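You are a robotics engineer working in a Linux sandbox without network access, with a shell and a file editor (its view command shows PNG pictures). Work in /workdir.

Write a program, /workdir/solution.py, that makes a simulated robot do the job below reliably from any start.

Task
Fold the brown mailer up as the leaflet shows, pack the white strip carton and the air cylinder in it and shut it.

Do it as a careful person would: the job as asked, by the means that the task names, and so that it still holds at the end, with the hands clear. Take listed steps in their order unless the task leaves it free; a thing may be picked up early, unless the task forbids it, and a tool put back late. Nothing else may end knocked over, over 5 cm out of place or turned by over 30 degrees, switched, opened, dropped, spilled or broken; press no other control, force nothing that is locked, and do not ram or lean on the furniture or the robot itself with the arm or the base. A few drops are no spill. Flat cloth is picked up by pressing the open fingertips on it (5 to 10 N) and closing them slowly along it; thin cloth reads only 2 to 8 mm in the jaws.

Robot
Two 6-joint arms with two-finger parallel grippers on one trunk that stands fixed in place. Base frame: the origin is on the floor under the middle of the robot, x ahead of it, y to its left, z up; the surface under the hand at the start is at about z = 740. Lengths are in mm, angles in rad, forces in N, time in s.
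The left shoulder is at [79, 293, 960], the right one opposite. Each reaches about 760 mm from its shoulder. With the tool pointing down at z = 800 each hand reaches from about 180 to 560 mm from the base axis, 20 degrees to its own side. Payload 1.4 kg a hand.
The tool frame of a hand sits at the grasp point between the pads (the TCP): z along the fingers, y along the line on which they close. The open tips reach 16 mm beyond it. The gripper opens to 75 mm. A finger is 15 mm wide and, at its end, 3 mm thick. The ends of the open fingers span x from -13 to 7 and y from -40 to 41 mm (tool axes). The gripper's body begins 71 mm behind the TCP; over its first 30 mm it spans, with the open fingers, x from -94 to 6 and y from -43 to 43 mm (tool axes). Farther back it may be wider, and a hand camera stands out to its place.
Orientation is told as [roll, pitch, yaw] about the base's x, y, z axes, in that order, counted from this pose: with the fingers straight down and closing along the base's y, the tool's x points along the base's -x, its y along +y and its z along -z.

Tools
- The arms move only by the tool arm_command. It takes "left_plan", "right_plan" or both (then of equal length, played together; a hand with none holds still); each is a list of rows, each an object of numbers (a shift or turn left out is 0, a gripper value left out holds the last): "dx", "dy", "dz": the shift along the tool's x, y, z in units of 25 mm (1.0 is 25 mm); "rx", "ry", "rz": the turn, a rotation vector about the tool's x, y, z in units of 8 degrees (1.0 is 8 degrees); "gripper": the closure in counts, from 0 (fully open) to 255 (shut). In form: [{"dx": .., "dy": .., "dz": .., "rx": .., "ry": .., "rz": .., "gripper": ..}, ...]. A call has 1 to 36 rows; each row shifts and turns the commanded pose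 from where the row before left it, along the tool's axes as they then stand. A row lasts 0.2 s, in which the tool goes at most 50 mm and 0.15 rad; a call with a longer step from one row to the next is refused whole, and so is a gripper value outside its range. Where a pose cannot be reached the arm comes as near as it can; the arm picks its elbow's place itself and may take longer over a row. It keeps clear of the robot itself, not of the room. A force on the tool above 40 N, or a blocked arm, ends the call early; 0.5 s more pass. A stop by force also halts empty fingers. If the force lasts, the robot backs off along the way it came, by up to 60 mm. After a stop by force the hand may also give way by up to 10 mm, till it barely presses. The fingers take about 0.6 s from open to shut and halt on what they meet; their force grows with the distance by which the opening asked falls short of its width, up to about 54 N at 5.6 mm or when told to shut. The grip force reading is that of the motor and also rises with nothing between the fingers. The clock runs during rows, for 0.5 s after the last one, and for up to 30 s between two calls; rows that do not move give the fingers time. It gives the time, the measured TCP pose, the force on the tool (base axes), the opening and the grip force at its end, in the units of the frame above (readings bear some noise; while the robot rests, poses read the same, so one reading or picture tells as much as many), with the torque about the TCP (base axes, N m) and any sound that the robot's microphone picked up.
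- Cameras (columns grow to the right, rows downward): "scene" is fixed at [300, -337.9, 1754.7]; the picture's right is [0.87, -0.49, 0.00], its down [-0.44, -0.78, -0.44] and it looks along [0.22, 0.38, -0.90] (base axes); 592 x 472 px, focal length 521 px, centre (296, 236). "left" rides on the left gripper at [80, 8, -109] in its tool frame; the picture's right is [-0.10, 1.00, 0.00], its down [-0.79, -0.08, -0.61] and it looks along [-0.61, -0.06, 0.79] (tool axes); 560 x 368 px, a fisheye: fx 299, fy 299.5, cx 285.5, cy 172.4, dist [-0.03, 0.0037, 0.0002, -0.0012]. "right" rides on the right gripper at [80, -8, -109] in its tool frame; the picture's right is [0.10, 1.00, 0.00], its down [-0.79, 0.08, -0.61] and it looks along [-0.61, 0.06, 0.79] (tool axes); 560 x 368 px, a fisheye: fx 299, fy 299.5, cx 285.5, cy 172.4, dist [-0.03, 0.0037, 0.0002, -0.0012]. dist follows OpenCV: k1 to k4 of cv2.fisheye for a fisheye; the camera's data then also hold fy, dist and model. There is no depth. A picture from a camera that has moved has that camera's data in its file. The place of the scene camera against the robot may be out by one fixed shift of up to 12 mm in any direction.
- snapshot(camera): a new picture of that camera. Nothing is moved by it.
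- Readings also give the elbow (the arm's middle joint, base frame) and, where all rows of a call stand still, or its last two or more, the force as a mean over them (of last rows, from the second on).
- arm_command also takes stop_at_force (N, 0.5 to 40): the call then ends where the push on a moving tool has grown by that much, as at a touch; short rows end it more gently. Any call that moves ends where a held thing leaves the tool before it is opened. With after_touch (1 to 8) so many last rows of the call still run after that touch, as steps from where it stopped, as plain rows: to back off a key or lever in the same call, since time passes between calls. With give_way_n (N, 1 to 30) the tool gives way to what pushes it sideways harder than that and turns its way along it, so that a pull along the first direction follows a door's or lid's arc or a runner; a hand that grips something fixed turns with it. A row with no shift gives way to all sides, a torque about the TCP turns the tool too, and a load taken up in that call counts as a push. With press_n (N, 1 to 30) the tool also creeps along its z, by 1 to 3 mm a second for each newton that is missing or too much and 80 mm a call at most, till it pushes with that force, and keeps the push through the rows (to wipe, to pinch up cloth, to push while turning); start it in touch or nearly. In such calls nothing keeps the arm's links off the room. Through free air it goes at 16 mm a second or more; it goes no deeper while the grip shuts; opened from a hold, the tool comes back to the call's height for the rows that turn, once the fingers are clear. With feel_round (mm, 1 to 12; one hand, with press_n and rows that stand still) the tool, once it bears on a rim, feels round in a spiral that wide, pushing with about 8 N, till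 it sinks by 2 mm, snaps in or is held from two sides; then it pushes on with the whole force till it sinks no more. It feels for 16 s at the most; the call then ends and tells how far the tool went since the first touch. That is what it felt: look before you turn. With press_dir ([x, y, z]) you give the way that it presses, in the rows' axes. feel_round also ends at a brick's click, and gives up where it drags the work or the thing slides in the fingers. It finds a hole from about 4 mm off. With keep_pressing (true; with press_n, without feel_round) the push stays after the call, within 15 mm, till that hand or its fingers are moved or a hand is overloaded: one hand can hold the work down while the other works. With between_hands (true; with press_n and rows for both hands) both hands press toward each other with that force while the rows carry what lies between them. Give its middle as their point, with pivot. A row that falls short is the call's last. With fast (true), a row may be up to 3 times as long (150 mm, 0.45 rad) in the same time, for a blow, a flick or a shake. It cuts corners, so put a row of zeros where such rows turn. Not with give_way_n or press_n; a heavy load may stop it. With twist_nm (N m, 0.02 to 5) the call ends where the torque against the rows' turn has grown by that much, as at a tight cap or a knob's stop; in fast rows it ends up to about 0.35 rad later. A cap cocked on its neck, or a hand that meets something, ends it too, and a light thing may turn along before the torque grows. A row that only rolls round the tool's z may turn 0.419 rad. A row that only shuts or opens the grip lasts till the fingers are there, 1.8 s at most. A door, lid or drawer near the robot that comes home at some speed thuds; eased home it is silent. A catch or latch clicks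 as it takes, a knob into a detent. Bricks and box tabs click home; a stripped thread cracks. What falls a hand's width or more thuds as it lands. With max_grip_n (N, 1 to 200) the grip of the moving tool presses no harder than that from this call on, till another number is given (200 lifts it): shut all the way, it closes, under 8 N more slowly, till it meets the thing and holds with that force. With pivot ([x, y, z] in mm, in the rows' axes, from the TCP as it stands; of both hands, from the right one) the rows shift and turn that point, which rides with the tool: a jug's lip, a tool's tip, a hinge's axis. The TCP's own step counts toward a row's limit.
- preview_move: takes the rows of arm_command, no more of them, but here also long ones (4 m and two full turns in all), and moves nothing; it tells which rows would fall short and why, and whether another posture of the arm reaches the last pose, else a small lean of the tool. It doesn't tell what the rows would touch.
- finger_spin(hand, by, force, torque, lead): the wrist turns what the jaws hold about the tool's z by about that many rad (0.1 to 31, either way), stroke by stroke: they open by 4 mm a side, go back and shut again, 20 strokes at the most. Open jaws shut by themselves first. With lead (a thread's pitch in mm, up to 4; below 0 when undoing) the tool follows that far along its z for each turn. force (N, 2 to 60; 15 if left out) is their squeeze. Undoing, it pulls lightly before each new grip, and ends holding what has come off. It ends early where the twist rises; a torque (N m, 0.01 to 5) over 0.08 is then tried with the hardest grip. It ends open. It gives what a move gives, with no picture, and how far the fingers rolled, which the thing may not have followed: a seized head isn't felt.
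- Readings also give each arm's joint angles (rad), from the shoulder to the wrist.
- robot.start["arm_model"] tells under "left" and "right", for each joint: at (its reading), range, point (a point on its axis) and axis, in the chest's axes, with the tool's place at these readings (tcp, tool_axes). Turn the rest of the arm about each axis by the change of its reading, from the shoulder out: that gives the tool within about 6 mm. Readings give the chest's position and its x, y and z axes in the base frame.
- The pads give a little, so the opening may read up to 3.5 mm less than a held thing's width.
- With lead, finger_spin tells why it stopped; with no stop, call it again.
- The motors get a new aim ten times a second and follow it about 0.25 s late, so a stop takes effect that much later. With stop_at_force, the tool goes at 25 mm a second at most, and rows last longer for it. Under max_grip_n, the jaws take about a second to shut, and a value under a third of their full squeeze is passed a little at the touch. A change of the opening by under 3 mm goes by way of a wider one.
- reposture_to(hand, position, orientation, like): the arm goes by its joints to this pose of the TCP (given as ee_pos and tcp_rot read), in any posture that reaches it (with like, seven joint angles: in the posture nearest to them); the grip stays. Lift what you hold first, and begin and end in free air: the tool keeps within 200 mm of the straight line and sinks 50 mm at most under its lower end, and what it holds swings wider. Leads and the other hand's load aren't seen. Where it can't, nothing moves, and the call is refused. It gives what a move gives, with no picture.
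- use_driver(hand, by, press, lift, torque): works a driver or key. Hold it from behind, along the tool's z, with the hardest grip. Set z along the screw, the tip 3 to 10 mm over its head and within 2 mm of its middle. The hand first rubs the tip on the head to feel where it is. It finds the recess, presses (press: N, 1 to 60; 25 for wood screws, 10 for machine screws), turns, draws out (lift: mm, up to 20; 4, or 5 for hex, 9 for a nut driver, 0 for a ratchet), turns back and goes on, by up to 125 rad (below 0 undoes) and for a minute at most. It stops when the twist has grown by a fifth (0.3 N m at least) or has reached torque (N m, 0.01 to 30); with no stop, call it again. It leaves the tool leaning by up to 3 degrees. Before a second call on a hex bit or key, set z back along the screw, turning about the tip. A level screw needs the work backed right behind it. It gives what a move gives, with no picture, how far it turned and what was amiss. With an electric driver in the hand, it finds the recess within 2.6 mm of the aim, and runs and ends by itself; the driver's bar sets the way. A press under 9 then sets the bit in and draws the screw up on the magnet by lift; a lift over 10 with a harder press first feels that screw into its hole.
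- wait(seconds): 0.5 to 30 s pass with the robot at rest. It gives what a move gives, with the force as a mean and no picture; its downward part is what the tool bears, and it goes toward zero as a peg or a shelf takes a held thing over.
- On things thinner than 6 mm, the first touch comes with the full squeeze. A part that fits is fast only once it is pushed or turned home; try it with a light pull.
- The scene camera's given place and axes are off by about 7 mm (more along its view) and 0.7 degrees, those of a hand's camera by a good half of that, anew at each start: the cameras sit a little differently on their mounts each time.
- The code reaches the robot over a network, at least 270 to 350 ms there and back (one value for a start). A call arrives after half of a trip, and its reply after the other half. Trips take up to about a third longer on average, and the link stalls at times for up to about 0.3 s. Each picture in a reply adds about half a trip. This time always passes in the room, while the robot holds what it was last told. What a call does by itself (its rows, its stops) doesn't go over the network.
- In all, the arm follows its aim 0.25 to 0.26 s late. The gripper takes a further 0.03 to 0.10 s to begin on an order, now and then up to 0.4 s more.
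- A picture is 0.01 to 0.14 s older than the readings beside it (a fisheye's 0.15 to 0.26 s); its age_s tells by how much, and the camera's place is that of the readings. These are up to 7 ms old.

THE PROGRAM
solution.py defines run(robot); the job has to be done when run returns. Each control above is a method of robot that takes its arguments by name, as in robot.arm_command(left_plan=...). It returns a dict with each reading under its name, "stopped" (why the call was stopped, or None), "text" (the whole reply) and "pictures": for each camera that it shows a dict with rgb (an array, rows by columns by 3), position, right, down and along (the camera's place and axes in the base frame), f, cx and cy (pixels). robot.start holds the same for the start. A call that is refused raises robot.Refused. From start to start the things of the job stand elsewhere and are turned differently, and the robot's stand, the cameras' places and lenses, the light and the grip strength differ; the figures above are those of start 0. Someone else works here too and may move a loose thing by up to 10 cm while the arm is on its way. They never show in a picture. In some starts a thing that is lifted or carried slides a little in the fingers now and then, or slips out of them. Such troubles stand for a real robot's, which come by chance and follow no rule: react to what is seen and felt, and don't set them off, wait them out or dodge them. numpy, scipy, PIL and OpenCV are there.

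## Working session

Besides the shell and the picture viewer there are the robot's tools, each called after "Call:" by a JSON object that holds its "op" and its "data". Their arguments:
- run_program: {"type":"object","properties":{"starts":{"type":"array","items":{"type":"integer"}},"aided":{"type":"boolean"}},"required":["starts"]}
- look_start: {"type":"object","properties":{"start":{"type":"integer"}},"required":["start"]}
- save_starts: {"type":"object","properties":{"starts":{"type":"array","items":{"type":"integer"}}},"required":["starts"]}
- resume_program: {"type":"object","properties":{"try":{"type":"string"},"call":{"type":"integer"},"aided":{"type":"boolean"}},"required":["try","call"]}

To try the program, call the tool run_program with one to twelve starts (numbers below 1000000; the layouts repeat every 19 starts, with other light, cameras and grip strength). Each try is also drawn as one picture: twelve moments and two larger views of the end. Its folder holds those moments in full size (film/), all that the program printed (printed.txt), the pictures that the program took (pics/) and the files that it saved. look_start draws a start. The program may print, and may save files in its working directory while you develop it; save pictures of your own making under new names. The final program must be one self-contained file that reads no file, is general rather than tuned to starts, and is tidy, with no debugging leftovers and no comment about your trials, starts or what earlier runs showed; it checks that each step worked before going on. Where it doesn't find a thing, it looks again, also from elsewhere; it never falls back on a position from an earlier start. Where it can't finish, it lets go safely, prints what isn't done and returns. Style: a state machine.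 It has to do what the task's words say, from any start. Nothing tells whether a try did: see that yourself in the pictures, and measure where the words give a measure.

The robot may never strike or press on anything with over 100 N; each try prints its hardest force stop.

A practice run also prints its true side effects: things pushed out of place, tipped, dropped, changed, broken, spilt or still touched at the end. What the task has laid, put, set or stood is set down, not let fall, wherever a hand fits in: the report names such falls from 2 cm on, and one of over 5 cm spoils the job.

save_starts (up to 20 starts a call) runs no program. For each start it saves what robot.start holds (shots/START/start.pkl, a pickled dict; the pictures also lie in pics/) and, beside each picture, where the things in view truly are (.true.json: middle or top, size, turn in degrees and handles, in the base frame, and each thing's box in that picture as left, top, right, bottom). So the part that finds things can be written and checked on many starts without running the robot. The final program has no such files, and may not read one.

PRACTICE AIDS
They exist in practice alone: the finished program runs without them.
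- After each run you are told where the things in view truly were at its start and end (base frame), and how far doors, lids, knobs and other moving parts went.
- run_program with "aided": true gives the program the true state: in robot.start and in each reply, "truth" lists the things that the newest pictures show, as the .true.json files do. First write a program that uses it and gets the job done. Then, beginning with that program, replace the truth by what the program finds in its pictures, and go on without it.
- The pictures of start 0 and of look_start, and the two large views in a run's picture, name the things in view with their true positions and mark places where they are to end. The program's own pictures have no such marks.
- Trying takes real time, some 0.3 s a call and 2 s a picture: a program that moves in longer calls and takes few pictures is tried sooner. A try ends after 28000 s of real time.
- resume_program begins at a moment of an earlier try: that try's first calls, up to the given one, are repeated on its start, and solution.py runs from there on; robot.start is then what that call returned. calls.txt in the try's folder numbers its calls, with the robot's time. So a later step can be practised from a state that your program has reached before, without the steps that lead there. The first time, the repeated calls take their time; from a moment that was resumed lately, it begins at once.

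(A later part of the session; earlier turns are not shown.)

```bash
cd /workdir && sed -n 1,470p src/e_job.py
```

```text
# ---------------------------------------------------------------- the job

SIDEWAYS = (340, -55, 90)      # where the mailer lies while its front and back walls are raised
STRAIGHT = (374, 15, 0)         # and where it stands from then on
COLUMN = 102                   # how far the blank keeps from the robot's axis
WORK_AREA = [(100, -130), (300, -315), (465, -315), (570, -265), (590, 0), (570, 285), (470, 345), (325, 345), (100, 130)]
PARKS = {'carton': (555, -300), 'cylinder': (535, 340)}
ASIDE = {'left': Way((300, 410, 1045), aim(0, 22), width=OPEN), 'right': Way((230, -540, 1045), aim(-40, 22), width=OPEN)}
BESIDE = Way((-45, 200, 130), lean(20, 0, 15))
BY_FLAP = Way((15, 200, 225), lean(40, 80, 15), width=50)
SWINGS = {'left': (0, 30, 60), 'right': (0, -30)}      # how much farther out an arm may swing from there
OVER_LID = [Way((-25, 170, 110), lean(25), width=0), Way((-40, 170, 215), lean(10, 0, 20)), Way((-20, 120, 258), lean(10, 0, 35)), Way((10, 0, 258), lean(20, 0, 35))]
# Where each item is set down in the mailer, and how far forward it may end. It is set down aslant, for the wrist to clear the lid.
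PACKING = {'carton': (pose((8, 0, CARD + 4), ry(-10) @ rz(90)), 1), 'cylinder': (pose((-18, 0, CARD + 1.5), ry(-5) @ rz(90)), -48)}
WEDGE, WEDGE_TILT = 28, 115    # how far from the flap's crease a jaw bears on the lid, and the lid's angle at which that hand is upright
MATCH = .72                    # how well an item's print has to be matched
FIT = .7                       # and how much of the mailer's outline
CLEARLY = 70                   # how many more pixels a less likely outcome has to explain
PINCH = 0.3                    # the opening to ask for on card
VISITS = 10                    # how often a state is entered at most
STATES = ['survey', 'clear_table', 'turn_blank', 'crease_back', 'crease_front', 'back_wall', 'front_wall', 'turn_back',
          'ears right', 'ears left', 'square', 'crease_side left', 'roll_side left', 'crease_side right', 'roll_side right',
          'pack carton', 'pack cylinder', 'wing left', 'wing right', 'tuck']
Fit = collections.namedtuple('Fit', 'overlap share box angles')
FRONT, BACK, SIDE = (59, 121.5), (59, 122, 237, 293), (103.4, 166.4, 173.2, 234.7)


def on_wall(x, hinge, angle, r, R, push=0, off=3, **rest):
    """The fingertip on the outside of a wall that stands at that angle on the crease y = hinge."""
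    along = np.array([0, cosd(angle), sind(angle)])
    out = np.array([0, sind(angle), -cosd(angle)])
    return Way((x, hinge, CARD / 2) + r * along + off * out, R, push=-push * out, **rest)


def on_panel(name, point, angles, R, push=0, off=3, **rest):
    """The fingertip on the outside of a panel, at a point that is told as the blank lies flat."""
    T = panel_poses(angles)[name]
    return Way(apply(T, (*point, -off)), R, push=push * T[:3, 2], **rest)


def by_edge(x, creases, angles, deep=18, tilt=0, pull=0, down=0, width=PINCH):
    """The jaws on the free edge of a strip of panels; its creases and, last, its edge lie flat at the given y."""
    P, turned = np.array([x, creases[0], CARD / 2]), 0
    for angle, length in zip(angles, np.diff(creases)):
        turned += angle
        along = np.array([0, cosd(turned), sind(turned)])
        P = P + length * along
    return Way(P - deep * along, lean(90 - turned, 0, tilt), push=pull * along + (0, 0, -down), width=width)


def over(grip):
    """The way above a grip from which the hand's camera sees the whole item."""
    return grip.but(P=(45 * np.sign(grip.R[0, 0]) + 85 * -grip.R[0, 2], 0, 100), width=OPEN)


def footprint(name, margin=0):
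    return [(x, y, 0) for x, y in band(-ITEMS[name][0] / 2 - margin, ITEMS[name][0] / 2 + margin, ITEMS[name][1] / 2 + margin)]


def course(start, goal, share, count):
    """Poses of the flat blank along a share of its way to the goal, which bends round the robot's column."""
    stops = [blend(start, goal, s) for s in np.linspace(0, share, count)]
    short = [max(0, COLUMN - np.hypot(*apply(T, OUTLINE_POINT)[:, :2].T).min()) for T in stops]
    return [pose((min(x, 12 * k), 0, 0)) @ T for k, (x, T) in enumerate(zip(short, stops))]


class Floor:
    """A map of the table, in cells of 4 mm."""

    POINTS = np.dstack([*np.meshgrid(np.arange(0, 800, 4.), np.arange(-600, 600, 4.)), np.full((300, 200), TABLE)])

    @staticmethod
    def cells(*polygons):
        mask = np.zeros((300, 200), np.uint8)
        for P in polygons:
            cv2.fillPoly(mask, [((np.array(P)[:, :2] + (0, 600)) / 4).round().astype(np.int32)], 1)
        return mask > 0


class Job:
    def __init__(self, robot):
        self.arms = Arms(robot)
        self.eyes = Eyes(self.arms)
        self.box, self.angles, self.items, self.outcomes = np.eye(4), {}, {}, [{}]

    def work(self):
        """Runs the states. After trouble the hands let go, the mailer is looked at anew and the state is tried again."""
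        state, visits, upset = 'survey', collections.Counter(), False
        while state != 'done' and visits[state] < VISITS:
            visits[state] += 1
            try:
                if upset:
                    self.let_go()
                    if state != 'survey':
                        self.outcomes.reverse()
                        self.see(shift=20, turn=8)
                state, upset = self.step(state), False
            except (Trouble, self.arms.robot.Refused) as trouble:
                print(f'{state}: {trouble}')
                upset = True
        try:
            self.stand_aside() if state == 'done' else self.let_go()
        except (Trouble, self.arms.robot.Refused) as trouble:
            print(f'The hands may not be clear: {trouble}')
        print('The mailer is packed and shut.' if state == 'done' else 'Not done: ' + ', '.join(STATES[STATES.index(state):]))

    def step(self, state):
        name, *what = state.split()
        return getattr(self, name)(*what)

    @property
    def frame(self):
        """The mailer's frame, turned by quarters to lie about as the robot's does."""
        return self.box @ pose(R=rz(-90 * round(yaw_of(self.box) / 90)))

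    def move(self, paths, **how):
        """Takes hands through ways that are given for the left hand in the working frame."""
        self.arms.go({h: [w.sided(h).moved(self.frame) for w in ways] for h, ways in paths.items()}, **how)

    def press(self, hand, way, force=16, drag=0):
        self.arms.press(hand, way.but(push=(0, drag, -force)).sided(hand).moved(self.frame))

    def firmly(self, hand, ways, **how):
        """Takes a hand through ways one by one, and makes up for how far it is held back."""
        more = np.zeros(3)
        for way in ways:
            self.move({hand: [way.shifted(*more)]}, **how)
            lag = self.arms.lag(hand) @ self.frame[:3, :3] * (1, SIGN[hand], 1)
            more = np.clip(more + .7 * (lag - more), -20, 20)

    def here(self, hand):
        return self.arms.way[hand].moved(inv(self.frame)).sided(hand)

    def expect(self, *outcomes):
        """Notes the angles at which a step may leave the creases, the hoped-for ones first. They may also stay as they are."""
        self.outcomes = [*outcomes, {}]

    def fit(self, view, angles, loose, shift, turn):
        """Fits the mailer to a view. Its angles are known, but for the loose ones, which may be off by so many degrees."""
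        names = list(PANELS)[1:] + ['tilt']
        sigma = np.array([loose.get(n, 1.5 * (n in PANELS)) for n in names])
        mean = np.array([angles.get(n, 0) for n in names])
        flat = lambda u: self.box @ pose((shift * u[0], shift * u[1], 0), rz(turn * u[2]))
        state = lambda u: (flat(u) @ about((59, 0, 0), (0, 1, 0), mean[-1] + sigma[-1] * u[-1]), dict(zip(names, mean + sigma * u[3:])))
        u, covariance, share = settle([view], state, 3 + len(names))
        box, found = state(u)
        #% self.arms.robot.compare(flat(u), {n: found[n] for n in loose}, share, (view.card * view.cover(box, found)).sum())
        return Fit((view.card * view.cover(box, found)).sum(), share, flat(u), {**angles, **{n: found[n] for n in loose}})

    def judge(self, view, shift, turn, scale):
        """The best fit among the outcomes. Later ones, and angles in between, have to explain the view clearly better."""
        loose = {n: scale * max(6, abs(angle - self.angles.get(n, 0)) / 3) for outcome in self.outcomes for n, angle in outcome.items()}
        if scale > 1:
            loose = {**dict.fromkeys(self.angles, 4 * scale), **loose}
        better = lambda a, b: b if b.overlap > a.overlap + CLEARLY else a
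        fit = lambda angles, loose: self.fit(view, {**self.angles, **angles}, loose, scale * shift, scale * turn)
        best = functools.reduce(better, [fit(outcome, {}) for outcome in self.outcomes])
        return better(best, fit(best.angles, loose)) if loose else best

    def see(self, shift=10, turn=3):
        """Looks at the mailer. In doubt, looks again with the arms away and allows for more."""
        for look, scales in ((lambda: self.eyes.look('scene'), [1]), (self.overview, [1, 2, 4])):
            view = look()
            for scale in scales if look == self.overview or view.shown(self.box, {**self.angles, **self.outcomes[0]}) > .45 else []:
                fit = self.judge(view, shift, turn, scale)
                if fit.share > FIT:
                    self.angles, self.outcomes = fit.angles, [{}]
                    return self.moved_to(fit.box)
        raise Trouble('the mailer does not look as it should')

    def moved_to(self, box):
        """Notes the mailer's new pose. What lies in it has gone along."""
        self.items.update({name: box @ inv(self.box) @ place for name, place in self.items.items() if self.inside(name)})
        self.box = box

    def overview(self):
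        """A picture of the scene camera, for which each arm swings out to where it hides least."""
        self.stand_aside()
        arcs = {}
        for h in HANDS:
            turns = [about(self.arms.model[h].root[:3, 3], (0, 0, 1), deg) for deg in SWINGS[h]]
            balls = np.array(self.eyes.limbs(h))
            shades = [self.eyes.shade(np.c_[apply(X, balls[:, :3]), balls[:, 3]]) + .03 * k for k, X in enumerate(turns)]
            arcs[h] = [ASIDE[h].moved(X) for X in turns[:np.argmin(shades) + 1]]
        arcs = {h: arc for h, arc in arcs.items() if len(arc) > 1}
        if arcs:
            self.arms.go(arcs, rest=1)
        view = self.eyes.look('scene')
        if arcs:
            self.arms.go({h: arc[::-1] for h, arc in arcs.items()})
        return view

    def let_go(self):
        """Opens jaws that may hold the card, backs the hands out along their fingers and stands aside."""
        for h in HANDS:
            way = self.arms.way[h].by_tip().but(width=OPEN * (self.arms.width(h) > 1))
            back = way.but(P=way.P - 45 * way.R[:, 2])
            if way.P[2] < TABLE + 240:
                self.arms.go({h: [way, back if self.arms.reaches(h, back) else way]}, step=12, max_grip_n=200)
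        self.stand_aside()
        self.arms.anchor()

    def stand_aside(self):
        """Takes the hands up over the lid, and then out of the scene camera's view of the table."""
        for h in HANDS:
            way = self.arms.way[h].by_tip()
            if gap(way.T, ASIDE[h].T)[0] > 30:
                x, y, z = way.P
                straight = [way.but(P=(x, y, top)) for top in np.arange(TABLE + 260, z, -30)]
                tilted = [way.but(P=(max(x, 300), y, max(z, TABLE + 260)), R=ry(-tilt) @ way.R) for tilt in (0, 15, 30)]
                first = next((up for up in straight if self.arms.reaches(h, up)), way)
                self.arms.go({h: [first, next((up for up in tilted if self.arms.reaches(h, up)), first)]})
                self.arms.travel(h, ASIDE[h])

    def viewpoint(self, hand, R, taken):
        """A way, far from those taken, from which the hand's camera sees much of the flat blank."""
        def worth(way):
            P = apply(inv(way.T @ self.arms.model[hand].lens) @ self.box, OUTLINE_POINT)
            pixels = np.abs(lens(self.arms.robot.start['pictures'][hand], P) - (280, 160))
            seen = (pixels < (250, 140)).all(1) & (np.linalg.norm(P, axis=1) < 450)
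            return seen.sum() + .2 * min([np.linalg.norm(way.P - other.P) for other in taken] + [150])
        ways = [Way(P, R).sided(hand) for P in itertools.product(range(280, 461, 45), range(-100, 261, 45), (815, 880))]
        return next(way for way in sorted(ways, key=worth, reverse=True) if self.arms.reaches(hand, way, 20))

    def survey(self):
        """Finds the blank and, by views of it, the errors of the arms and the cameras."""
        scene = self.overview()
        box = scene.find_blank()
        if box is None:
            raise Trouble('the blank was not found')
        self.box, shots = box, []
        for h in HANDS:
            ways = []
            for stance in ((0, -90, 30), (0, -55, 0), (50, -10, 0), (55, 0, 25), (15, 0, 25), (10, 55, 0), (0, 0, 0)):
                ways.append(self.viewpoint(h, lean(*stance), ways))
                self.arms.travel(h, ways[-1], rest=2)
                view = self.eyes.look(h)
                shots.append((h, self.arms.joints(h), view))
            self.arms.travel(h, ASIDE[h])
        box = self.eyes.calibrate(box, scene, shots)
        if box is None:
            raise Trouble('the views of the blank do not agree')
        self.box = box
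        #% self.arms.robot.gauge(self)
        return 'clear_table'

    def find(self, name):
        """Looks for an item all over the table, with the arms out of the way."""
        view = self.overview()
        value, place = view.find_item(name, (450, 200 * SIGN[ITEM_HAND[name]]), 400)
        #% self.arms.robot.compare_item(name, value, place)
        if value < MATCH:
            raise Trouble(f'the {name} was not found')
        self.items[name] = place
        flat = view.cover(self.box, self.angles) | view.fill([view.pixels(apply(place, footprint(name, 22)))])
        self.eyes.note_room(view.bare() | ndimage.binary_dilation(flat, iterations=4))

    def fits(self, way):
        """Whether a hand stays clear of the mailer's side walls, once they stand."""
        x, y, z = np.abs(apply(inv(self.box) @ way.T, HAND_EDGES)).T
        return 'left outer' not in self.angles or not ((x < 65) & (88 < y) & (y < 112) & (z < 74)).any()

    def corners(self, name):
        """An item's corners in the mailer's frame."""
        return apply(inv(self.box) @ self.items[name], footprint(name))

    def inside(self, name):
        return bool((np.abs(self.corners(name)[:, :2]) < (64, 100)).all())

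    def holds(self, name, goal):
        """The best grip on an item (in its own frame) with which it can be set at the goal, and its pose there."""
        hand, place = ITEM_HAND[name], self.items[name]
        grips = [(abs(shift) + abs(tilt), Way((shift, 0, 7), aim(heading, tilt))) for heading in (0, 180)
                 for shift in (0, -20, 20, -40, 40) for tilt in (0, 15, -15, 30, -30, 42) if abs(shift) < ITEMS[name][0] / 3]
        options = [(cost + 15 * (self.eyes.risk(grip.moved(place)) + self.eyes.risk(grip.moved(T))), grip, T)
                   for cost, grip in grips for T in (goal, goal @ pose(R=rz(180)))]
        for _, grip, T in sorted(options, key=lambda option: option[0]):
            ways = grip.moved(place), over(grip).moved(place), grip.moved(T), grip.moved(T).shifted(z=85)
            if all(self.fits(way) and self.arms.reaches(hand, way, 23) for way in ways):
                return grip, T
        return None, None

    def look_at(self, name, near, reach, level=0):
        """An item's pose as its hand's camera sees it near a point, or None."""
        value, place = self.eyes.look(ITEM_HAND[name]).find_item(name, near, reach, level)
        #% self.arms.robot.compare_item(name, value, place)
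        return place if value > MATCH - .07 * (level > 0) else None

    def pick(self, name, goal):
        """Takes an item so that it can be set down at the goal. Gives the hand's ways at both places."""
        hand = ITEM_HAND[name]
        for _ in range(6):
            place = self.items[name]
            grip, turned = self.holds(name, goal)
            if grip is None:
                self.fetch(name)
                continue
            self.arms.travel(hand, over(grip).moved(place), rest=1)
            seen = self.look_at(name, place[:3, 3], 110)
            if seen is None:
                self.find(name)
                continue
            self.items[name] = seen @ pose(R=rz(180 * (abs(yaw_of(inv(place) @ seen)) > 90)))
            if gap(place, self.items[name])[0] > 15 or gap(place, self.items[name])[1] > .17:
                continue
            start, wide = grip.moved(self.items[name]), ITEMS[name][1] + 14 if self.inside(name) else OPEN
            self.arms.go({hand: [start.but(width=wide).shifted(z=45), start]}, step=22, rest=1)
            self.arms.go({hand: [start.but(width=0)]}, rest=3, max_grip_n=30)
            if abs(self.arms.width(hand) - ITEMS[name][1]) < 6:
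                return start, grip.moved(turned)
            self.arms.go({hand: [start.but(width=wide)]}, rest=2, max_grip_n=200)
            self.arms.go({hand: [start.shifted(z=85)]})
        raise Trouble(f'the {name} could not be picked up')

    def fetch(self, name):
        """Draws an item that can't be gripped where it lies toward its parking place, under a fingertip."""
        hand, (length, _, height) = ITEM_HAND[name], ITEMS[name]
        ends = apply(self.items[name], [(s * (length / 2 - 22), 0, height) for s in (1, -1)])
        P = min(ends, key=lambda end: self.arms.span(hand, end))
        step = unit(np.r_[np.subtract(PARKS[name], (70, 0)) - P[:2], 0])
        stances = [self.arms.stance(hand, P), ry(15) @ aim(90), ry(15) @ aim(-90)]
        R = next((R for R in stances if self.arms.reaches(hand, Way(P, R), 23)), stances[0])
        at = lambda far, z, push: Way(P + far * step + (0, 0, z), R, push=push, width=0)
        self.arms.travel(hand, at(0, 70, (0, 0, 0)))
        self.arms.go({hand: [at(0, 12, (0, 0, 0))]}, rest=1)
        self.arms.go({hand: [at(0, 0, (0, 0, -3.5)), at(110, 0, 1.5 * step + (0, 0, -3.5))]}, step=10)
        self.arms.go({hand: [at(110, 0, (0, 0, 0)), at(110, 70, (0, 0, 0))]}, step=15)
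        self.find(name)

    def set_down(self, name, way, room):
        """Lowers a held item the last bit, opens the jaws by `room` and lifts the hand."""
        hand = ITEM_HAND[name]
        self.arms.go({hand: [way.but(push=(0, 0, -2))]}, step=8, rest=1)
        self.arms.go({hand: [way.but(width=min(ITEMS[name][1] + room, OPEN))]}, rest=2, max_grip_n=200)
        self.arms.go({hand: [way.shifted(z=30), way.shifted(z=95)]}, step=20)

    def bare_between(self, name, goal):
        """Whether an item would pass over bare table alone on its way to the goal."""
        swept = Floor.cells(*[apply(blend(self.items[name], goal, s), footprint(name, 8)) for s in np.linspace(0, 1, 15)])
        return self.eyes.clear(Floor.POINTS[swept]).mean() > .99 and not (swept & Floor.cells(apply(self.box, [(x, y, 0) for x, y in band(-75, 75, 115)]))).any()

    def transfer(self, name, goal, via=None):
        """Picks an item up and sets it down at the goal. Into the mailer it goes from the point via, over the side wall."""
        hand = ITEM_HAND[name]
        for _ in range(6):
            start, end = self.pick(name, goal)
            stop = end if via is None else end.but(P=(*via[:2], end.P[2]))
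            low = 35 if via is None or self.bare_between(name, stop.T @ inv(start.T) @ self.items[name]) else 85
            high = low if via is None else 85
            try:
                self.arms.go({hand: [start.shifted(z=low)]}, step=30, keep=True)
                self.arms.travel(hand, stop.shifted(z=low), keep=True)
                self.arms.go({hand: [stop.shifted(z=high), end.shifted(z=high), end.shifted(z=14)]}, step=25, keep=True)
                if self.arms.width(hand) > ITEMS[name][1] - 6:
                    self.items[name] = goal
                    return self.set_down(name, end, 30 if via is None else 8)
            except Slip:
                pass
            except Trouble:
                if abs(self.arms.width(hand) - ITEMS[name][1]) < 6:
                    self.arms.go({hand: [self.arms.way[hand].but(P=(*self.arms.way[hand].P[:2], start.P[2] + 85))]})
                    self.arms.travel(hand, start.shifted(z=85))
                    self.set_down(name, start, 30)
                raise
            self.find(name)
            self.arms.anchor()
        raise Trouble(f'the {name} keeps slipping out of the jaws')

    def clear_table(self):
        """Moves the items out of the room that the work needs, to bare parts of the table."""
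        stops = course(self.box, on_table(*SIDEWAYS), 1, 25)
        panels = [np.c_[outline, np.zeros(len(outline))] for _, _, _, outline in PANELS.values()]
        needed = Floor.cells(WORK_AREA) | ndimage.binary_dilation(Floor.cells(*[apply(T, P) for T in stops for P in panels]), iterations=5)
        for name in ITEMS:
            self.find(name)
        for name in ITEMS:
            if (needed & Floor.cells(apply(self.items[name], footprint(name)))).any():
                self.transfer(name, self.parking(name, needed))
        return 'turn_blank'

    def parking(self, name, needed):
        """A place for an item outside the needed cells, from which its hand can easily take it again."""
        hand, options = ITEM_HAND[name], []
        for x, y, yaw in itertools.product(range(-300, 136, 15), range(-135, 136, 15), (0, 25, -25, 50, -50, 90)):
            spot = on_table(*np.add(PARKS[name], (x, y)), yaw)
            if not (needed & Floor.cells(apply(spot, footprint(name, 6)))).any() and self.eyes.clear(Floor.POINTS[Floor.cells(apply(spot, footprint(name, 20)))]).mean() > .99:
                options.append((math.hypot(x, y) + abs(yaw) / 2 + 15 * self.eyes.risk(Way((0, 0, 7), aim(0, 20)).moved(spot)), spot))
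        for _, spot in sorted(options, key=lambda option: option[0]):
            if any(self.arms.reaches(hand, Way((0, 0, 7), aim(0, tilt)).moved(spot), 23) for tilt in (0, 15, 30, 42)):
                #% print('park', name, spot[:2, 3], yaw_of(spot))
                return spot
        raise Trouble(f'there is no room for the {name}')

    def drag(self, goal):
        """Slides the flat blank toward the goal under two fingertips, set far apart on small panels."""
        spots = [(x, s * y, CARD) for x, y in ((-90, 127), (0, 135), (90, 127), (185, 115), (265, 0), (-90, 0)) for s in (1, -1)]
        for share in (1, .7, .5, .3):
            stops = course(self.box, goal, share, 7)
            tracks = [np.array([apply(T, spot) for T in stops]) for spot in spots]
            handy = {h: [t for t in tracks if t[:, 0].min() > 268 and self.arms.span(h, t).max() < 530] for h in HANDS}
            pairs = [((a - b)[:, 1].min(), a, b) for a in handy['left'] for b in handy['right']]
            apart, *pair = max(pairs, key=lambda p: p[0], default=(0,))
            if apart > 190:
                break
        else:
            raise Trouble('the blank lies out of reach')
        ways = {h: [Way(P, self.arms.stance(h, P), push=2.5 * unit(v + 1e-6) + (0, 0, -4.5), width=0)
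                    for P, v in zip(track, np.gradient(track, axis=0))] for h, track in zip(HANDS, pair)}
        both = lambda k, *legs: {h: [ways[h][k].shifted(z=z).but(push=(0, 0, -f)) for z, f in legs] for h in HANDS}
        self.arms.go(both(0, (45, 0), (10, 0)))
        self.arms.go(both(0, (0, 0), (0, 4.5)), step=6)
        self.arms.go(ways, step=16, turn=.08)
        self.arms.go(both(-1, (0, 4), (0, 0), (10, 0), (45, 0)), step=15)
        self.arms.go({h: [Way((330, 270, TABLE + 130), aim(), width=0).sided(h)] for h in HANDS})
        self.box = stops[-1]

    def turn_blank(self):
        x, y, yaw = SIDEWAYS
        left = yaw - yaw_of(self.box)
        if abs(left) < 5 and np.hypot(*(self.box[:2, 3] - (x, y))) < 12:
            self.arms.anchor()
            return 'crease_back'
        stages = max(1, math.ceil(abs(left) / 62))
        goal = blend(self.box, on_table(x, y, yaw), 1 / stages)
        self.drag(blend(self.box, goal, 1.15))
        self.see(shift=20, turn=8)
        return 'turn_blank'

    def pinch(self, hand, grip, wide=50):
        """Shuts the jaws, which stand round a card, and tells whether they hold it."""
        self.move({hand: [grip.but(width=wide)]}, step=10)
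        self.move({hand: [grip]}, rest=1)
        if self.arms.width(hand) > 1.2:
            return True
        self.move({hand: [grip.but(width=wide)]})
        return False

    def scoop(self, hand, y, z, grip):
        """Slides one jaw, at the height z, under a raised edge at y and takes the edge. Tells whether that worked."""
        low = lambda dy, dz: Way((grip.P[0], y + dy, z + dz), lean(54), (0, 28, 16), width=56)
        self.move({hand: [low(18, 12), low(10, 0)]}, step=20)
        self.move({hand: [low(-15, 0)]}, step=7)
        #@ **self.arms.later
        if abs(self.frame[:3, 1] @ self.arms.lag(hand)) < 9 and self.pinch(hand, grip, 56):
            return True
        self.move({hand: [low(20, 16)]})
        return False

    def take_edge(self, hand, names, creases, lifted, grip):
        """Takes the free edge of a strip of panels between the jaws, which end at the grip.

        If the strip lies flat, a fingertip is pressed against the edge, rolled in under it and lifts it till the creases stand at
        the angles `lifted`. The edge then stays far enough off the table for a jaw to go under it.
        """
        x, y = grip.P[0], creases[-1]
        edge = lambda deep, **how: by_edge(x, creases, [self.angles.get(name, 0) for name in names], deep, **how)
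        height = edge(0).P[2]
        if height > 55:
            self.move({hand: [edge(-35, width=50).shifted(z=30), edge(-25, width=50)]})
            if self.pinch(hand, edge(20)):
                return
            raise Trouble('a raised edge was missed')
        self.move({hand: [Way((x, y + 15, 95), lean(14, 6), width=0)]})
        if height > 12 and self.scoop(hand, y, 4, grip):
            return
        pry = lambda dy, z, out, heading, tilt, *push: Way((x, y + dy, z), lean(out, heading, tilt), (6.5, -3, 16), (0, *push), 0)
        arc = [by_edge(x, creases, s * np.array(lifted), deep=14).P for s in (.7, 1)]
        for _ in range(3):
            self.move({hand: [pry(14, 40, 14, 6, 0, 0, 0), pry(11, 14, 14, 6, 0, 0, 0)]})
            self.move({hand: [pry(7, 0, 14, 6, 0, 0, -2), pry(0, 0, 14, 6, 0, -5, -2)]}, step=4)
```

```bash
cd /workdir && sed -n 471,901p src/e_job.py
```

```text
            self.move({hand: [pry(0, 0, 14, 6, 0, -8, -1), pry(0, 5, 14, 6, -8, -8, 0), pry(0, 10, 14, 6, -25, -8, 0), pry(0, 11, 16, -15, -25, -8, 0),
                              pry(-1, 18, 38, -15, -25, -4, 0), pry(-3, 32, 54, -15, -22, -3, 0)]}, step=4)
            self.move({hand: [pry(-15, 42, 58, -10, -15, -1, 0), *[pry(P[1] - y, P[2], 56, -3, -5, 0, 0) for P in arc]]}, step=9, turn=.1)
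            self.move({hand: [pry(arc[0][1] - y, arc[0][2], 56, 0, 0, 0, 0), pry(16, 45, 54, 0, 0, 0, 0)]}, step=20)
            if self.scoop(hand, y, 4, grip):
                return
        raise Trouble('an edge of the blank could not be lifted')

    def pin_from_front(self):
        """Pins the base with the right hand, which comes from above in case the blank has tipped onto its lid."""
        hold = Way((-15, 20, CARD), lean(52), (0, 3, 16), width=0)
        if not self.arms.presses('right'):
            self.move({'right': [hold.but(P=(-15, 130, 135), R=lean(35)), hold.but(P=(-15, 35, 115), R=lean(28))]})
            self.move({'right': [hold.but(P=(-15, 22, 35), R=lean(35)), hold.shifted(z=14)]}, step=18, rest=1)
            self.press('right', hold)

    def crease_back(self):
        """Raises the back wall by the lid's far edge, to give it a first bend."""
        arc = lambda *angles, **how: by_edge(0, BACK, angles, **how)
        self.expect({'back': 26, 'lid': 7, 'tilt': 0}, {'back': 26, 'lid': 7, 'tilt': 25})
        self.pin_from_front()
        #@ later=dict(back=9, lid=10, flap=9)
        self.take_edge('left', ('back', 'lid', 'flap'), BACK, (29, 13, 4), arc(12, 4, 2))
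        #@ back=80, lid=2, flap=0
        self.move({'left': [*[arc(a, b, 0, pull=3) for a, b in ((18, 6), (28, 3), (40, 3), (53, 3), (66, 3)) if a > self.angles.get('back', 0)],
                            arc(82, 1, 0, pull=2)]}, step=12)
        #@ back=48, lid=0
        self.move({'left': [arc(66, 0, 0), arc(48, 0, 0)]}, step=20)
        self.check_pinch('left')
        self.angles.update(back=26, lid=7, tilt=0)
        return 'crease_front'

    def check_pinch(self, hand):
        if self.arms.width(hand) < 1.2:
            raise Trouble(f'the card is not in the {hand} hand')

    def crease_front(self):
        """Tips the blank by its lid, so that the right hand can take the front wall and give it a first bend."""
        x, tip = -15, 26
        arc = lambda *angles, **how: by_edge(0, BACK, angles, **how)
        if not 1.2 < self.arms.width('left') < 6:
            return 'crease_back'
        self.expect({'front': 14}, {'front': 14, 'tilt': 25}, {'tilt': 25})
        self.move({'right': [Way((-15, 30, 20), lean(55)), Way((x, 140, 75), lean(50))]})
        #@ M=self.box @ about((59, 0, 0), (0, 1, 0), 13), later={}
        self.move({'left': [arc(32, 0, 0), arc(17, 0, 0)]}, step=12)
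        if not self.scoop('right', 120, 14, by_edge(x, (-59, 121.5), [tip])):
            raise Trouble('the front wall was not caught')
        self.move({'left': [arc(17, 0, 0, width=50), arc(22, 0, 0, deep=-20, width=50).but(R=lean(60))]}, step=20)
        bend = lambda angle, **how: by_edge(x, FRONT, [angle], **how)
        #@ front=34
        self.move({'right': [bend(32), bend(45, down=2.5)]}, step=8)
        self.check_pinch('right')
        #@ front=19
        self.move({'right': [bend(30), bend(30, width=30), bend(30, deep=-20, width=30), Way((x, 145, 80), lean(45))]}, step=12)
        self.pin_from_front()
        self.expect({'front': 14, 'back': 25})
        self.see(shift=15, turn=4)
        return 'back_wall'

    def back_wall(self):
        """Pushes the back wall far over and holds it there, so that it springs back to about upright."""
        x, start = -10, self.angles['back']
        if start > 72:
            return 'front_wall'
        self.expect({'back': 81, 'tilt': 0})
        push = lambda *steps: [on_wall(x, 59, a, 52, lean(out), f, width=0) for a, out, f in steps if a > start]
        ways = push((48, 72, 0), (60, 68, 1), (75, 60, 3), (88, 52, 5), (100, 45, 6), (115, 35, 7), (128, 25, 8), (140, 15, 12))
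        self.pin_from_front()
        self.move({'left': [Way((25, 295, 150), lean(50), width=0), Way((25, 290, 60), lean(70)), Way((12, 220, 30), lean(70)), Way((x, 121, 27), lean(70))]})
        #@ back=140
        self.move({'left': ways}, step=8)
        self.arms.wait(8)
        #@ back=84
        self.move({'left': push((125, 25, 4), (105, 40, 2), (84, 50, 0)) + [Way((x, 90, 55), lean(50))]}, step=12)
        self.see()
        return 'back_wall'

    def front_wall(self):
        """The same for the front wall, while the left hand pins the base from over the lid."""
        x, start = np.clip(314 - apply(self.frame, (0, -59, 0))[0], -32, 0), self.angles['front']
        if start > 72:
            return 'turn_back'
        self.expect({'front': 82})
        push = lambda *steps: [on_wall(x, 59, a, 51, lean(out, 0, tilt), f, width=0) for a, out, tilt, f in steps if a > start]
        under = lambda r, off: on_wall(x, 59, start, r, lean(54), off=off, width=0)
        hold = Way((x + 77, 10, CARD), lean(0, 0, 3), width=0)
        clear = [Way((-15, 30, 25), lean(50))] * self.arms.presses('right') + [Way((x, 145, 75), lean(50), width=0), Way((x, 142, 18), lean(56))]
        self.move({'left': OVER_LID + [Way((20, 0, 110), lean(0, 0, 10)), hold.shifted(z=14)], 'right': clear}, rest=1)
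        self.press('left', hold, 22, -2)
        #@ front=30
        self.move({'right': [Way((x, 132, 4), lean(54), width=0), under(51, 8.5)]}, step=8)
        #@ front=140
        self.move({'right': push((25, 58, 0, 3), (48, 62, 0, 3.5), (70, 60, 8, 4), (90, 58, 12, 4.5), (110, 56, 12, 5.5), (126, 53, 12, 7), (140, 50, 12, 10))}, step=8, turn=.08)
        self.arms.wait(8)
        #@ front=84
        self.move({'right': push((125, 52, 12, 4), (105, 52, 10, 2), (84, 50, 8, 0)) + [Way((x, 105, 62), lean(45))]}, step=12)
        self.move({'left': [hold, Way((35, 5, 130), lean(0, 0, 15)), *OVER_LID[:1:-1], Way((-60, 330, 200), lean(0, 0, 10))],
                   'right': [Way((-10, 140, 95), lean(25))]})
        self.see()
        self.arms.anchor()
        return 'front_wall'

    def slide(self, goal, heading=90):
        """Takes the mailer by its front wall and slides it to the goal."""
        slant = 90 - self.angles['front']
        grip = lambda box, width=PINCH: Way((-59 - 38 * sind(slant), 0, 38), ry(-slant) @ aim(heading), width=width).moved(box)
        self.arms.go({'right': [Way((-115, 0, 100), aim(min(heading, 0)), width=40).moved(self.box), grip(self.box, 40).shifted(z=55), grip(self.box, 40)]}, rest=1)
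        self.arms.go({'right': [grip(self.box)]}, rest=1)
        self.check_pinch('right')
        #@ M=goal
        self.arms.go({'right': [grip(blend(self.box, goal, s)) for s in (.25, .5, .75, 1)]}, step=15, turn=.08)
        self.moved_to(goal)
        self.arms.go({'right': [grip(goal, 40)]}, rest=1)
        self.arms.go({'right': [grip(goal, 40).shifted(z=55), Way((-115, 0, 100), aim(0)).moved(goal)]})

    def turn_back(self):
        """Slides the mailer round till the lid is on the far side."""
        goal = on_table(*STRAIGHT)
        if gap(self.box, goal)[0] < 12 and abs(yaw_of(self.box)) < 4:
            return 'ears right'
        self.angles['back'] = min(self.angles['back'], 77)
        if yaw_of(self.box) > 60:
            self.slide(blend(self.box, goal, .5), -90)
        else:
            self.slide(goal)
        self.see()
        return 'turn_back'

    def rise(self, *hands):
        """Takes hands out of the box and to their own sides."""
        paths = {}
        for h in hands:
            now = self.here(h).by_tip()
            paths[h] = [now, now.but(P=(now.P[0] - 25, now.P[1] + 12, 95)) if now.P[2] < 90 else now, BESIDE]
        if any(gap(path[0].T, BESIDE.T)[0] > 20 for path in paths.values()):
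            self.move(paths)

    def review(self):
        """Ends a step: takes both hands off the mailer and looks at it."""
        self.rise(*HANDS)
        self.see()

    def ready(self, room=32):
        """Begins a step: brings both hands beside the mailer, and the mailer back to its place if it has wandered."""
        self.rise(*HANDS)
        x, y = self.box[:2, 3] - STRAIGHT[:2]
        if not (-14 < x < room and abs(y) < 28 and abs(yaw_of(self.box)) < 7) and self.angles.get('lid', 0) < 20:
            self.slide(on_table(*STRAIGHT))
            self.review()
            self.rise(*HANDS)
        self.arms.anchor()

    def hold(self, hand, x=-14, z=CARD):
        """Pins the base to the table, through what lies on it up to the height z."""
        way = Way((x, 8 - z / 3, z), lean(23 - z / 5, 0, 22), (6.5, 3, 16), width=0)
        self.move({hand: [way.but(P=(-45, 150, 110)), way.but(P=(x - 26, 20, 95)), way.shifted(z=14)]})
        self.press(hand, way)

    def front_ear(self, hand):
        at = lambda a, out, heading, back, f, off=4: on_panel('left front ear', (-83, 142), {**self.angles, 'left front ear': a}, lean(out, heading, 0, back), f, off, width=0)
        first = at(0, 10, 68, 20, 0, 18)
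        self.move({hand: [first.shifted(z=70), first]})
        #@ **{hand + ' front ear': 70}
        self.move({hand: [at(0, 10, 68, 20, 0), at(35, 15, 58, 18, 1), at(70, 25, 35, 16, 1.5)]}, step=9)
        #@ **{hand + ' front ear': 140}
        self.move({hand: [at(95, 32, 15, 18, 1.5), at(120, 38, 0, 18, 1.5), at(140, 42, 0, 16, 2)]}, step=9)
        self.arms.wait(7)
        #@ **{hand + ' front ear': 83}
        self.move({hand: [at(110, 40, 0, 18, 1), at(83, 40, 0, 18, 0, 10), at(83, 45, 0, 10, 0, 60).shifted(z=10)]}, step=15)

    def back_ear(self, hand):
        at = lambda a, out, tilt, f, off=6: on_panel('left back ear', (86, 142), {**self.angles, 'left back ear': a}, lean(out, 0, tilt), f, off, width=0)
        first = at(0, 62, -8, 0, 20)
        self.move({hand: [first.shifted(-60, 50, 15), first.shifted(0, 45, 10), first]})
        #@ **{hand + ' back ear': 70}
        self.move({hand: [at(0, 62, -8, 0), at(35, 62, 0, 1), at(70, 62, 12, 2)]}, step=9)
        #@ **{hand + ' back ear': 140}
        self.move({hand: [at(95, 62, 24, 2.5), at(120, 60, 30, 3), at(148, 63, 32, 4.5)]}, step=9)
        self.arms.wait(7)
        #@ **{hand + ' back ear': 83}
        self.move({hand: [at(110, 60, 30, 1), at(83, 55, 20, 0, 12), at(83, 45, 15, 0, 60).shifted(-20, 0, 15)]}, step=15)

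    def square(self):
        """Pushes the front and back walls, which have given way, upright again."""
        hand = 'left'
        if min(self.angles['back'], self.angles['front']) > 75:
            return 'crease_side left'
        self.ready(14)
        self.expect({'back': 81, 'front': 82})
        self.hold('right')
        back = lambda a, y, f=0, off=8: on_panel('back', (160, y), {'back': a}, lean(62, 0, -10), f, off, width=0)
        #@ back=66
        self.move({hand: [back(66, 165, 0, 20).shifted(x=-50, z=-20), back(66, 165, 0, 16), back(66, 108, 0, 16)]}, step=20)
        #@ back=92
        self.move({hand: [back(93, 108, 1)]}, step=8, rest=2)
        #@ back=83
        self.move({hand: [back(78, 108), back(78, 170, 0, 12)]}, step=15)
        front = lambda a, y, f=0, off=4: on_panel('front', (-106, y), {'front': a}, lean(10, 62, 0, 20), f, off, width=0)
        #@ front=66
        self.move({hand: [Way((20, 180, 70), lean(40, 20, 0, 10)), front(66, 150, 0, 14).shifted(z=20), front(66, 70, 0, 14)]}, step=25)
        #@ front=92
        self.move({hand: [front(92, 70, 2)]}, step=8, rest=2)
        #@ front=83
        self.move({hand: [front(78, 70), front(78, 90, 0, 8).shifted(z=50)]}, step=15)
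        self.review()
        return 'square'

    def ears(self, hand):
        front, back = f'{hand} front ear', f'{hand} back ear'
        if min(self.angles.get(front, 0), self.angles.get(back, 0)) > 60:
            return 'ears left' if hand == 'right' else 'square'
        self.ready(14)
        self.expect({front: 87, back: 82, 'back': 65, 'front': 72})
        self.hold(OTHER[hand])
        if self.angles.get(front, 0) <= 60:
            self.front_ear(hand)
        if self.angles.get(back, 0) <= 60:
            self.back_ear(hand)
        self.review()
        return f'ears {hand}'

    def crease_side(self, hand):
        """Raises a side wall by its edge, then bends the inner wall against the outer one."""
        arc = lambda outer, bend, **how: by_edge(-6, SIDE, (outer, bend / 2, bend / 2), tilt=24, **how)
        names = [f'{hand} {part}' for part in ('outer', 'top', 'inner')]
        if self.angles.get(names[1], 0) + self.angles.get(names[2], 0) > 40:
            return f'roll_side {hand}'
        self.ready()
        self.expect(dict(zip(names, (20, 0, 61))), dict(zip(names, (20, 0, 5))))
        self.hold(OTHER[hand])
        #@ later={hand + ' outer': 12, hand + ' top': 9, hand + ' inner': 9}
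        self.take_edge(hand, names, SIDE, (32, 8, 7), arc(24, 10))
        #@ **{hand + ' outer': 82, hand + ' top': 0, hand + ' inner': 0}
        self.move({hand: [arc(45, 6, pull=2), arc(65, 4, pull=2), arc(82, 2, pull=1)]}, step=10)
        self.arms.wait(2)
        #@ **{hand + ' outer': 25, hand + ' top': 20, hand + ' inner': 20}
        self.move({hand: [arc(55, 10), arc(25, 40, down=1.5)]}, step=10)
        self.check_pinch(hand)
        self.rise(OTHER[hand])
        #@ **{hand + ' outer': 0, hand + ' top': 59, hand + ' inner': 59}
        self.move({hand: [arc(2, 65, down=2.5), arc(0, 90, down=3), arc(0, 118, down=3)]}, step=8)
        self.arms.wait(4)
        #@ **{hand + ' outer': 35, hand + ' top': 36, hand + ' inner': 36}
        self.move({hand: [arc(15, 90, down=1), arc(35, 72)]}, step=10)
        #@ **{hand + ' outer': 42}
        self.move({hand: [arc(38, 72, width=45), arc(42, 66, deep=-25, width=45), Way((-20, 215, 150), lean(15, 0, 18))]}, step=15)
        self.review()
        return f'crease_side {hand}'

    def roll_side(self, hand):
        """One jaw stands the outer wall up, the other leads the inner wall over, and the palm presses its tabs home."""
        x, r = 20, 36
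        names = [f'{hand} {part}' for part in ('outer', 'top', 'inner')]
        start = self.angles[names[0]]
        if start > 78:
            return 'crease_side right' if hand == 'left' else 'pack carton'
        def lead(outer, bend, out, tilt, inward=0, down=0, width=None, off=2):
            angles = {'left outer': outer, 'left top': bend * bend / 400, 'left inner': bend - bend * bend / 400}
            way = on_panel('left inner', (x, SIDE[2] + r), angles, lean(out, 0, tilt), 0, off)
            width = width or (SIDE[0] + 2 - way.P[1]) / cosd(out)
            return way.but(at=(0, -width / 2, 16), push=(0, -inward, -down), width=width)
        self.ready()
        self.expect({**dict(zip(names, (90, 79, 100))), **dict.fromkeys((f'{hand} front ear', f'{hand} back ear'), 90), 'back': 84, 'front': 84},
                    dict(zip(names, (52, 37, 73))))
        self.hold(OTHER[hand])
        first = lead(start, 60, 58, 18, width=50, off=22)
        self.move({hand: [first.shifted(-30, 25, 70), first]})
        #@ **{hand + ' outer': 70, hand + ' top': 5, hand + ' inner': 70}
        self.move({hand: [lead(start, 60, 58, 18, width=50)] + [lead(45, 66, 56, 22, 1.2, 0, 54)] * int(start < 40) + [lead(70, 72, 54, 26, 2, 0, 56)]}, step=9)
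        #@ **{hand + ' outer': 90}
        self.firmly(hand, [lead(84, 72, 51, 30, 2.5, 0, 57), lead(90, 76, 47, 32, 2.5)], step=7)
        #@ **{hand + ' top': 64, hand + ' inner': 96}
        self.firmly(hand, [lead(90, bend, out, tilt, 2, down) for bend, out, tilt, down in
                           ((88, 40, 34, 1.5), (100, 33, 36, 2.5), (112, 28, 37, 3), (124, 23, 38, 3), (136, 18, 38, 2.5), (148, 13, 38, 2), (160, 8, 38, 1))], step=4)
        self.move({hand: [lead(90, 161, 6, 38)]}, step=4)
        self.rise(OTHER[hand])
        self.latch(hand)
        self.review()
        return f'roll_side {hand}'

    def latch(self, hand):
        """Squeezes the double wall lightly, which brings the tabs over their slots, and presses on its top till they click."""
        clicks = self.arms.clicks
        palm = lambda z, width, force=0: Way((-38, 100, z), lean(0, 0, 47), (6, 0, -71), (0, 0, -force), width)
        #@ **{hand + ' top': 60, hand + ' inner': 120}
        self.move({hand: [palm(92, 15)]}, step=5, retries=8)
        self.move({hand: [palm(70, 15), palm(70, 9.5)]}, step=6, rest=2, retries=8)
        for force, width in zip([7, 14, 20] + [26.5] * 14, [9.5] * 4 + [8.8, 10.2, 9.2] * 4):
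            with contextlib.suppress(Blocked):
                self.move({hand: [palm(66, width, force)]}, rest=3, retries=8)
            #@ **{hand + ' top': 90, hand + ' inner': 90}
            if self.arms.clicks > clicks:
                break
        else:
            self.move({hand: [palm(70, width)]}, step=8, retries=8)
            raise Trouble('the tabs did not click')
        self.move({hand: [palm(66, width), palm(75, width)]}, step=8, retries=8)
        self.move({hand: [palm(75, 28)]}, rest=2)
        self.move({hand: [palm(100, 28), Way((-10, 100, 100), lean(0, 0, 35))]}, step=20)

    def pack(self, name):
        """Sets an item down in the mailer. The jaws then spread between the front wall and the carton, which comes first."""
        hand, (place, front) = ITEM_HAND[name], PACKING[name]
        if self.inside(name) and self.corners(name)[:, 0].min() > front:
            return 'pack cylinder' if name == 'carton' else 'wing left'
        self.ready()
        finger = lambda x, y, z, width=0: Way((x, y, z), lean(0, -90, 0, 8), width=width)
        if not (name == 'carton' and self.inside(name) and self.corners(name)[:, 0].min() > -35):
            self.transfer(name, self.box @ place, apply(self.box, (-10, 230 * SIGN[hand], 0)))
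        if name == 'carton':
            x = self.corners(name)[:, 0].min() - 15
            self.arms.travel(hand, finger(x, 0, 95).sided(hand).moved(self.box))
            self.move({hand: [finger(x, 0, 12)]}, step=20)
            self.move({hand: [finger(-25, 0, 12, 14), finger(-20, 0, 12, 29), finger(-15, 0, 12, 44)]}, step=3, rest=2)
            self.move({hand: [finger(-16, 0, 13, 26), finger(-16, 0, 20), finger(-12, 0, 95)]}, step=25)
            self.items[name] = self.box @ pose((32, 0, 0), rz(90))
        self.arms.travel(hand, finger(-10, 45, 110, width=OPEN).sided(hand).moved(self.box), rest=1)
        seen = self.look_at(name, self.items[name][:3, 3], 60, CARD)
        self.move({hand: [finger(-40, 170, 120)]})
        self.review()
        if seen is None:
            self.find(name)
        else:
            self.items[name] = seen
        return f'pack {name}'

    def wing(self, hand):
        """Leads a wing of the lid round with the tip of one jaw and squeezes it against the lid, which the other jaw backs."""
        def lead(angle, push=0, off=2, width=None):
            way = on_panel('left wing', (172, 131), {**self.angles, 'left wing': angle}, lean(60, 88), push, off)
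            width = width or on_panel('lid', (172, 0), self.angles, DOWN).P[0] - way.P[0]
            return way.but(at=(3, width / 2, 16), width=width)
        if self.angles.get(f'{hand} wing', 0) > 62:
            return 'wing right' if hand == 'left' else 'tuck'
        self.ready()
        self.expect({f'{hand} wing': 83, 'back': 86, 'front': 83})
        self.hold(OTHER[hand], -18, CARD + ITEMS['cylinder'][2])
        first = lead(0, 0, 22, width=30)
        self.move({hand: [first.shifted(-50, 75, 10), first.shifted(0, 55, 5), first]})
        #@ **{hand + ' wing': 70}
        self.move({hand: [lead(0, 0, 5, width=30), lead(30, 2.5, 5, width=45), lead(70, 2, 3, 56)]}, step=8)
        #@ **{hand + ' wing': 135}
        self.firmly(hand, [lead(90, 1.5, width=52), lead(105, 1.5), lead(120, 1), lead(135)], step=5)
        self.move({hand: [lead(146)]}, step=5)
        self.arms.wait(7)
        #@ **{hand + ' wing': 80}
        self.move({hand: [lead(120, width=48), lead(95, width=56), lead(80, 0, 8, width=60), lead(80, 0, 50, width=60)]}, step=12)
        self.review()
        return f'wing {hand}'

    @property
    def lid(self):
        """How far the lid has turned from flat, together with the back wall."""
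        return self.angles['back'] + self.angles.get('lid', 0)

    def lid_pose(self, lid, flap=None):
        """The lid's pose when it has turned that far, or the flap's at that angle to it."""
        return panel_poses({**self.angles, 'lid': lid - self.angles['back'], 'flap': flap or 0})['lid' if flap is None else 'flap']

    def flap_grip(self, lid, flap, push=0, out=0, width=0):
        """The left hand's jaws on the left end of the tuck flap, or `out` from it, pushing along the lid."""
        way = Way((277, 73 + out, CARD / 2), ry(90) @ lean(78, 90), width=width).moved(self.lid_pose(lid, flap))
        return way.but(push=-push * self.lid_pose(lid)[:3, 0])

    def wedge_grip(self, lid, width, along=0, down=0, tilt=None):
        """The right hand's far jaw on the lid, and its near jaw ahead of the flap's crease."""
        T = self.lid_pose(lid)
        R = ry(WEDGE_TILT - lid if tilt is None else -tilt) @ lean(40, -90)
        return Way(apply(T, (237 - WEDGE, 0, 0)), R, (6, width / 2, 16), -along * T[:3, 0] - (0, 0, down), width)

    def bend_flap(self, lid):
        """Takes the tuck flap by its end and bends it past square, while the lid comes to that angle."""
        start, flap = self.lid, self.angles.get('flap', 0)
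        self.move({'left': [BY_FLAP, self.flap_grip(start, flap, 0, 50, 50), self.flap_grip(start, flap, 0, 0, 50)]}, step=25, rest=1)
        self.move({'left': [self.flap_grip(start, flap)]}, rest=1)
        self.check_pinch('left')
        #@ flap=104, lid=lid - self.angles['back']
        self.move({'left': [self.flap_grip(start, flap, 4)] + [self.flap_grip(lid, a, 4.5) for a in (16, 35, 55, 75, 92, 110) if a > flap + 10]},
                  step=7, turn=.08, retries=6)
        self.check_pinch('left')

    def take_wedge(self, lid):
        """Takes lid and flap like a wedge with the right hand, and the left hand away. Gives the opening that keeps the flap bent."""
        wedge = self.wedge_grip(lid + 2, 36)
        wedge = Way(apply(wedge.T, (6, 0, 16)), wedge.R, (6, 0, 16), width=70)
        self.move({'right': [wedge.but(P=(-20, 170, 240), R=lean(35, -45, 10)), wedge.shifted(z=50), wedge]}, step=25, rest=1)
        self.move({'right': [wedge.but(width=0)]}, rest=16, max_grip_n=5)
        width = self.arms.width('right')
        #% self.arms.robot.snapshot(camera='scene')
        if not 24 < width < 56:
            raise Trouble('lid and flap are not between the jaws')
        self.move({'right': [wedge.but(width=width - 1)]}, rest=3, max_grip_n=200, retries=6)
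        self.move({'left': [self.flap_grip(lid, 108, width=8)]}, rest=2, retries=6)
        self.move({'left': [self.flap_grip(lid, 108, 0, 50, 8), BY_FLAP]}, step=20, retries=6)
        #% self.arms.robot.snapshot(camera='scene')
        #@ flap=112
        self.move({'right': [wedge.but(width=width - 4.5)]}, rest=2, retries=6)
        return width - 4.5

    def tuck(self):
        """Carries the wedge of lid and flap down till the flap is behind the front wall, frees the flap and presses the lid home."""
        if self.lid > 168:
            return 'done'
        self.ready()
        turn = lambda lid: lid - self.angles['back']
        start = min(self.lid + 8, 112)
        self.expect({'lid': turn(181), 'flap': 84, 'left wing': 89, 'right wing': 89}, {'lid': turn(160), 'flap': 22}, {'lid': turn(start + 10), 'flap': 58})
        self.bend_flap(start)
        width = self.take_wedge(start)
        #% self.arms.robot.snapshot(camera='scene')
        #@ lid=turn(147)
        self.move({'right': [self.wedge_grip(lid, width, along, 1) for lid, along in ((start + 8, 3), (125, 3), (136, 2.2), (147, 1.6))]}, step=6, retries=6)
        #% self.arms.robot.snapshot(camera='scene')
        #@ lid=turn(160)
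        self.move({'right': [self.wedge_grip(155, width, 1.3, 1.5)]}, step=6, rest=1, retries=6)
        more = np.clip(self.arms.lag('right')[2], -15, 5)
        self.move({'right': [self.wedge_grip(160, width, 1.2, 1.5).shifted(z=more)]}, step=5, rest=1, retries=6)
        #% self.arms.robot.snapshot(camera='scene')
        #@ flap=92, lid=turn(164)
        self.move({'right': [self.wedge_grip(lid, width + wider, 0, 2.5, tilt).shifted(z=more) for lid, wider, tilt in ((162, 8, 35), (164, 18, 20))]}, step=5, retries=6)
        #% self.arms.robot.snapshot(camera='scene')
        #@ flap=84, lid=turn(181)
        self.move({'right': [self.wedge_grip(lid, 64, 0, down, tilt) for lid, down, tilt in ((169, 3, 6), (176, 5, 0), (182, 9, 0))]}, step=5, retries=6)
        #% self.arms.robot.snapshot(camera='scene')
        self.arms.wait(10)
        self.move({'right': [self.wedge_grip(181, 64, tilt=0).shifted(z=z) for z in (0, 30)]}, step=4)
        self.arms.wait(5)
        self.review()
        #% self.arms.robot.snapshot(camera='right'), self.arms.robot.snapshot(camera='left')
        return 'tuck'
```

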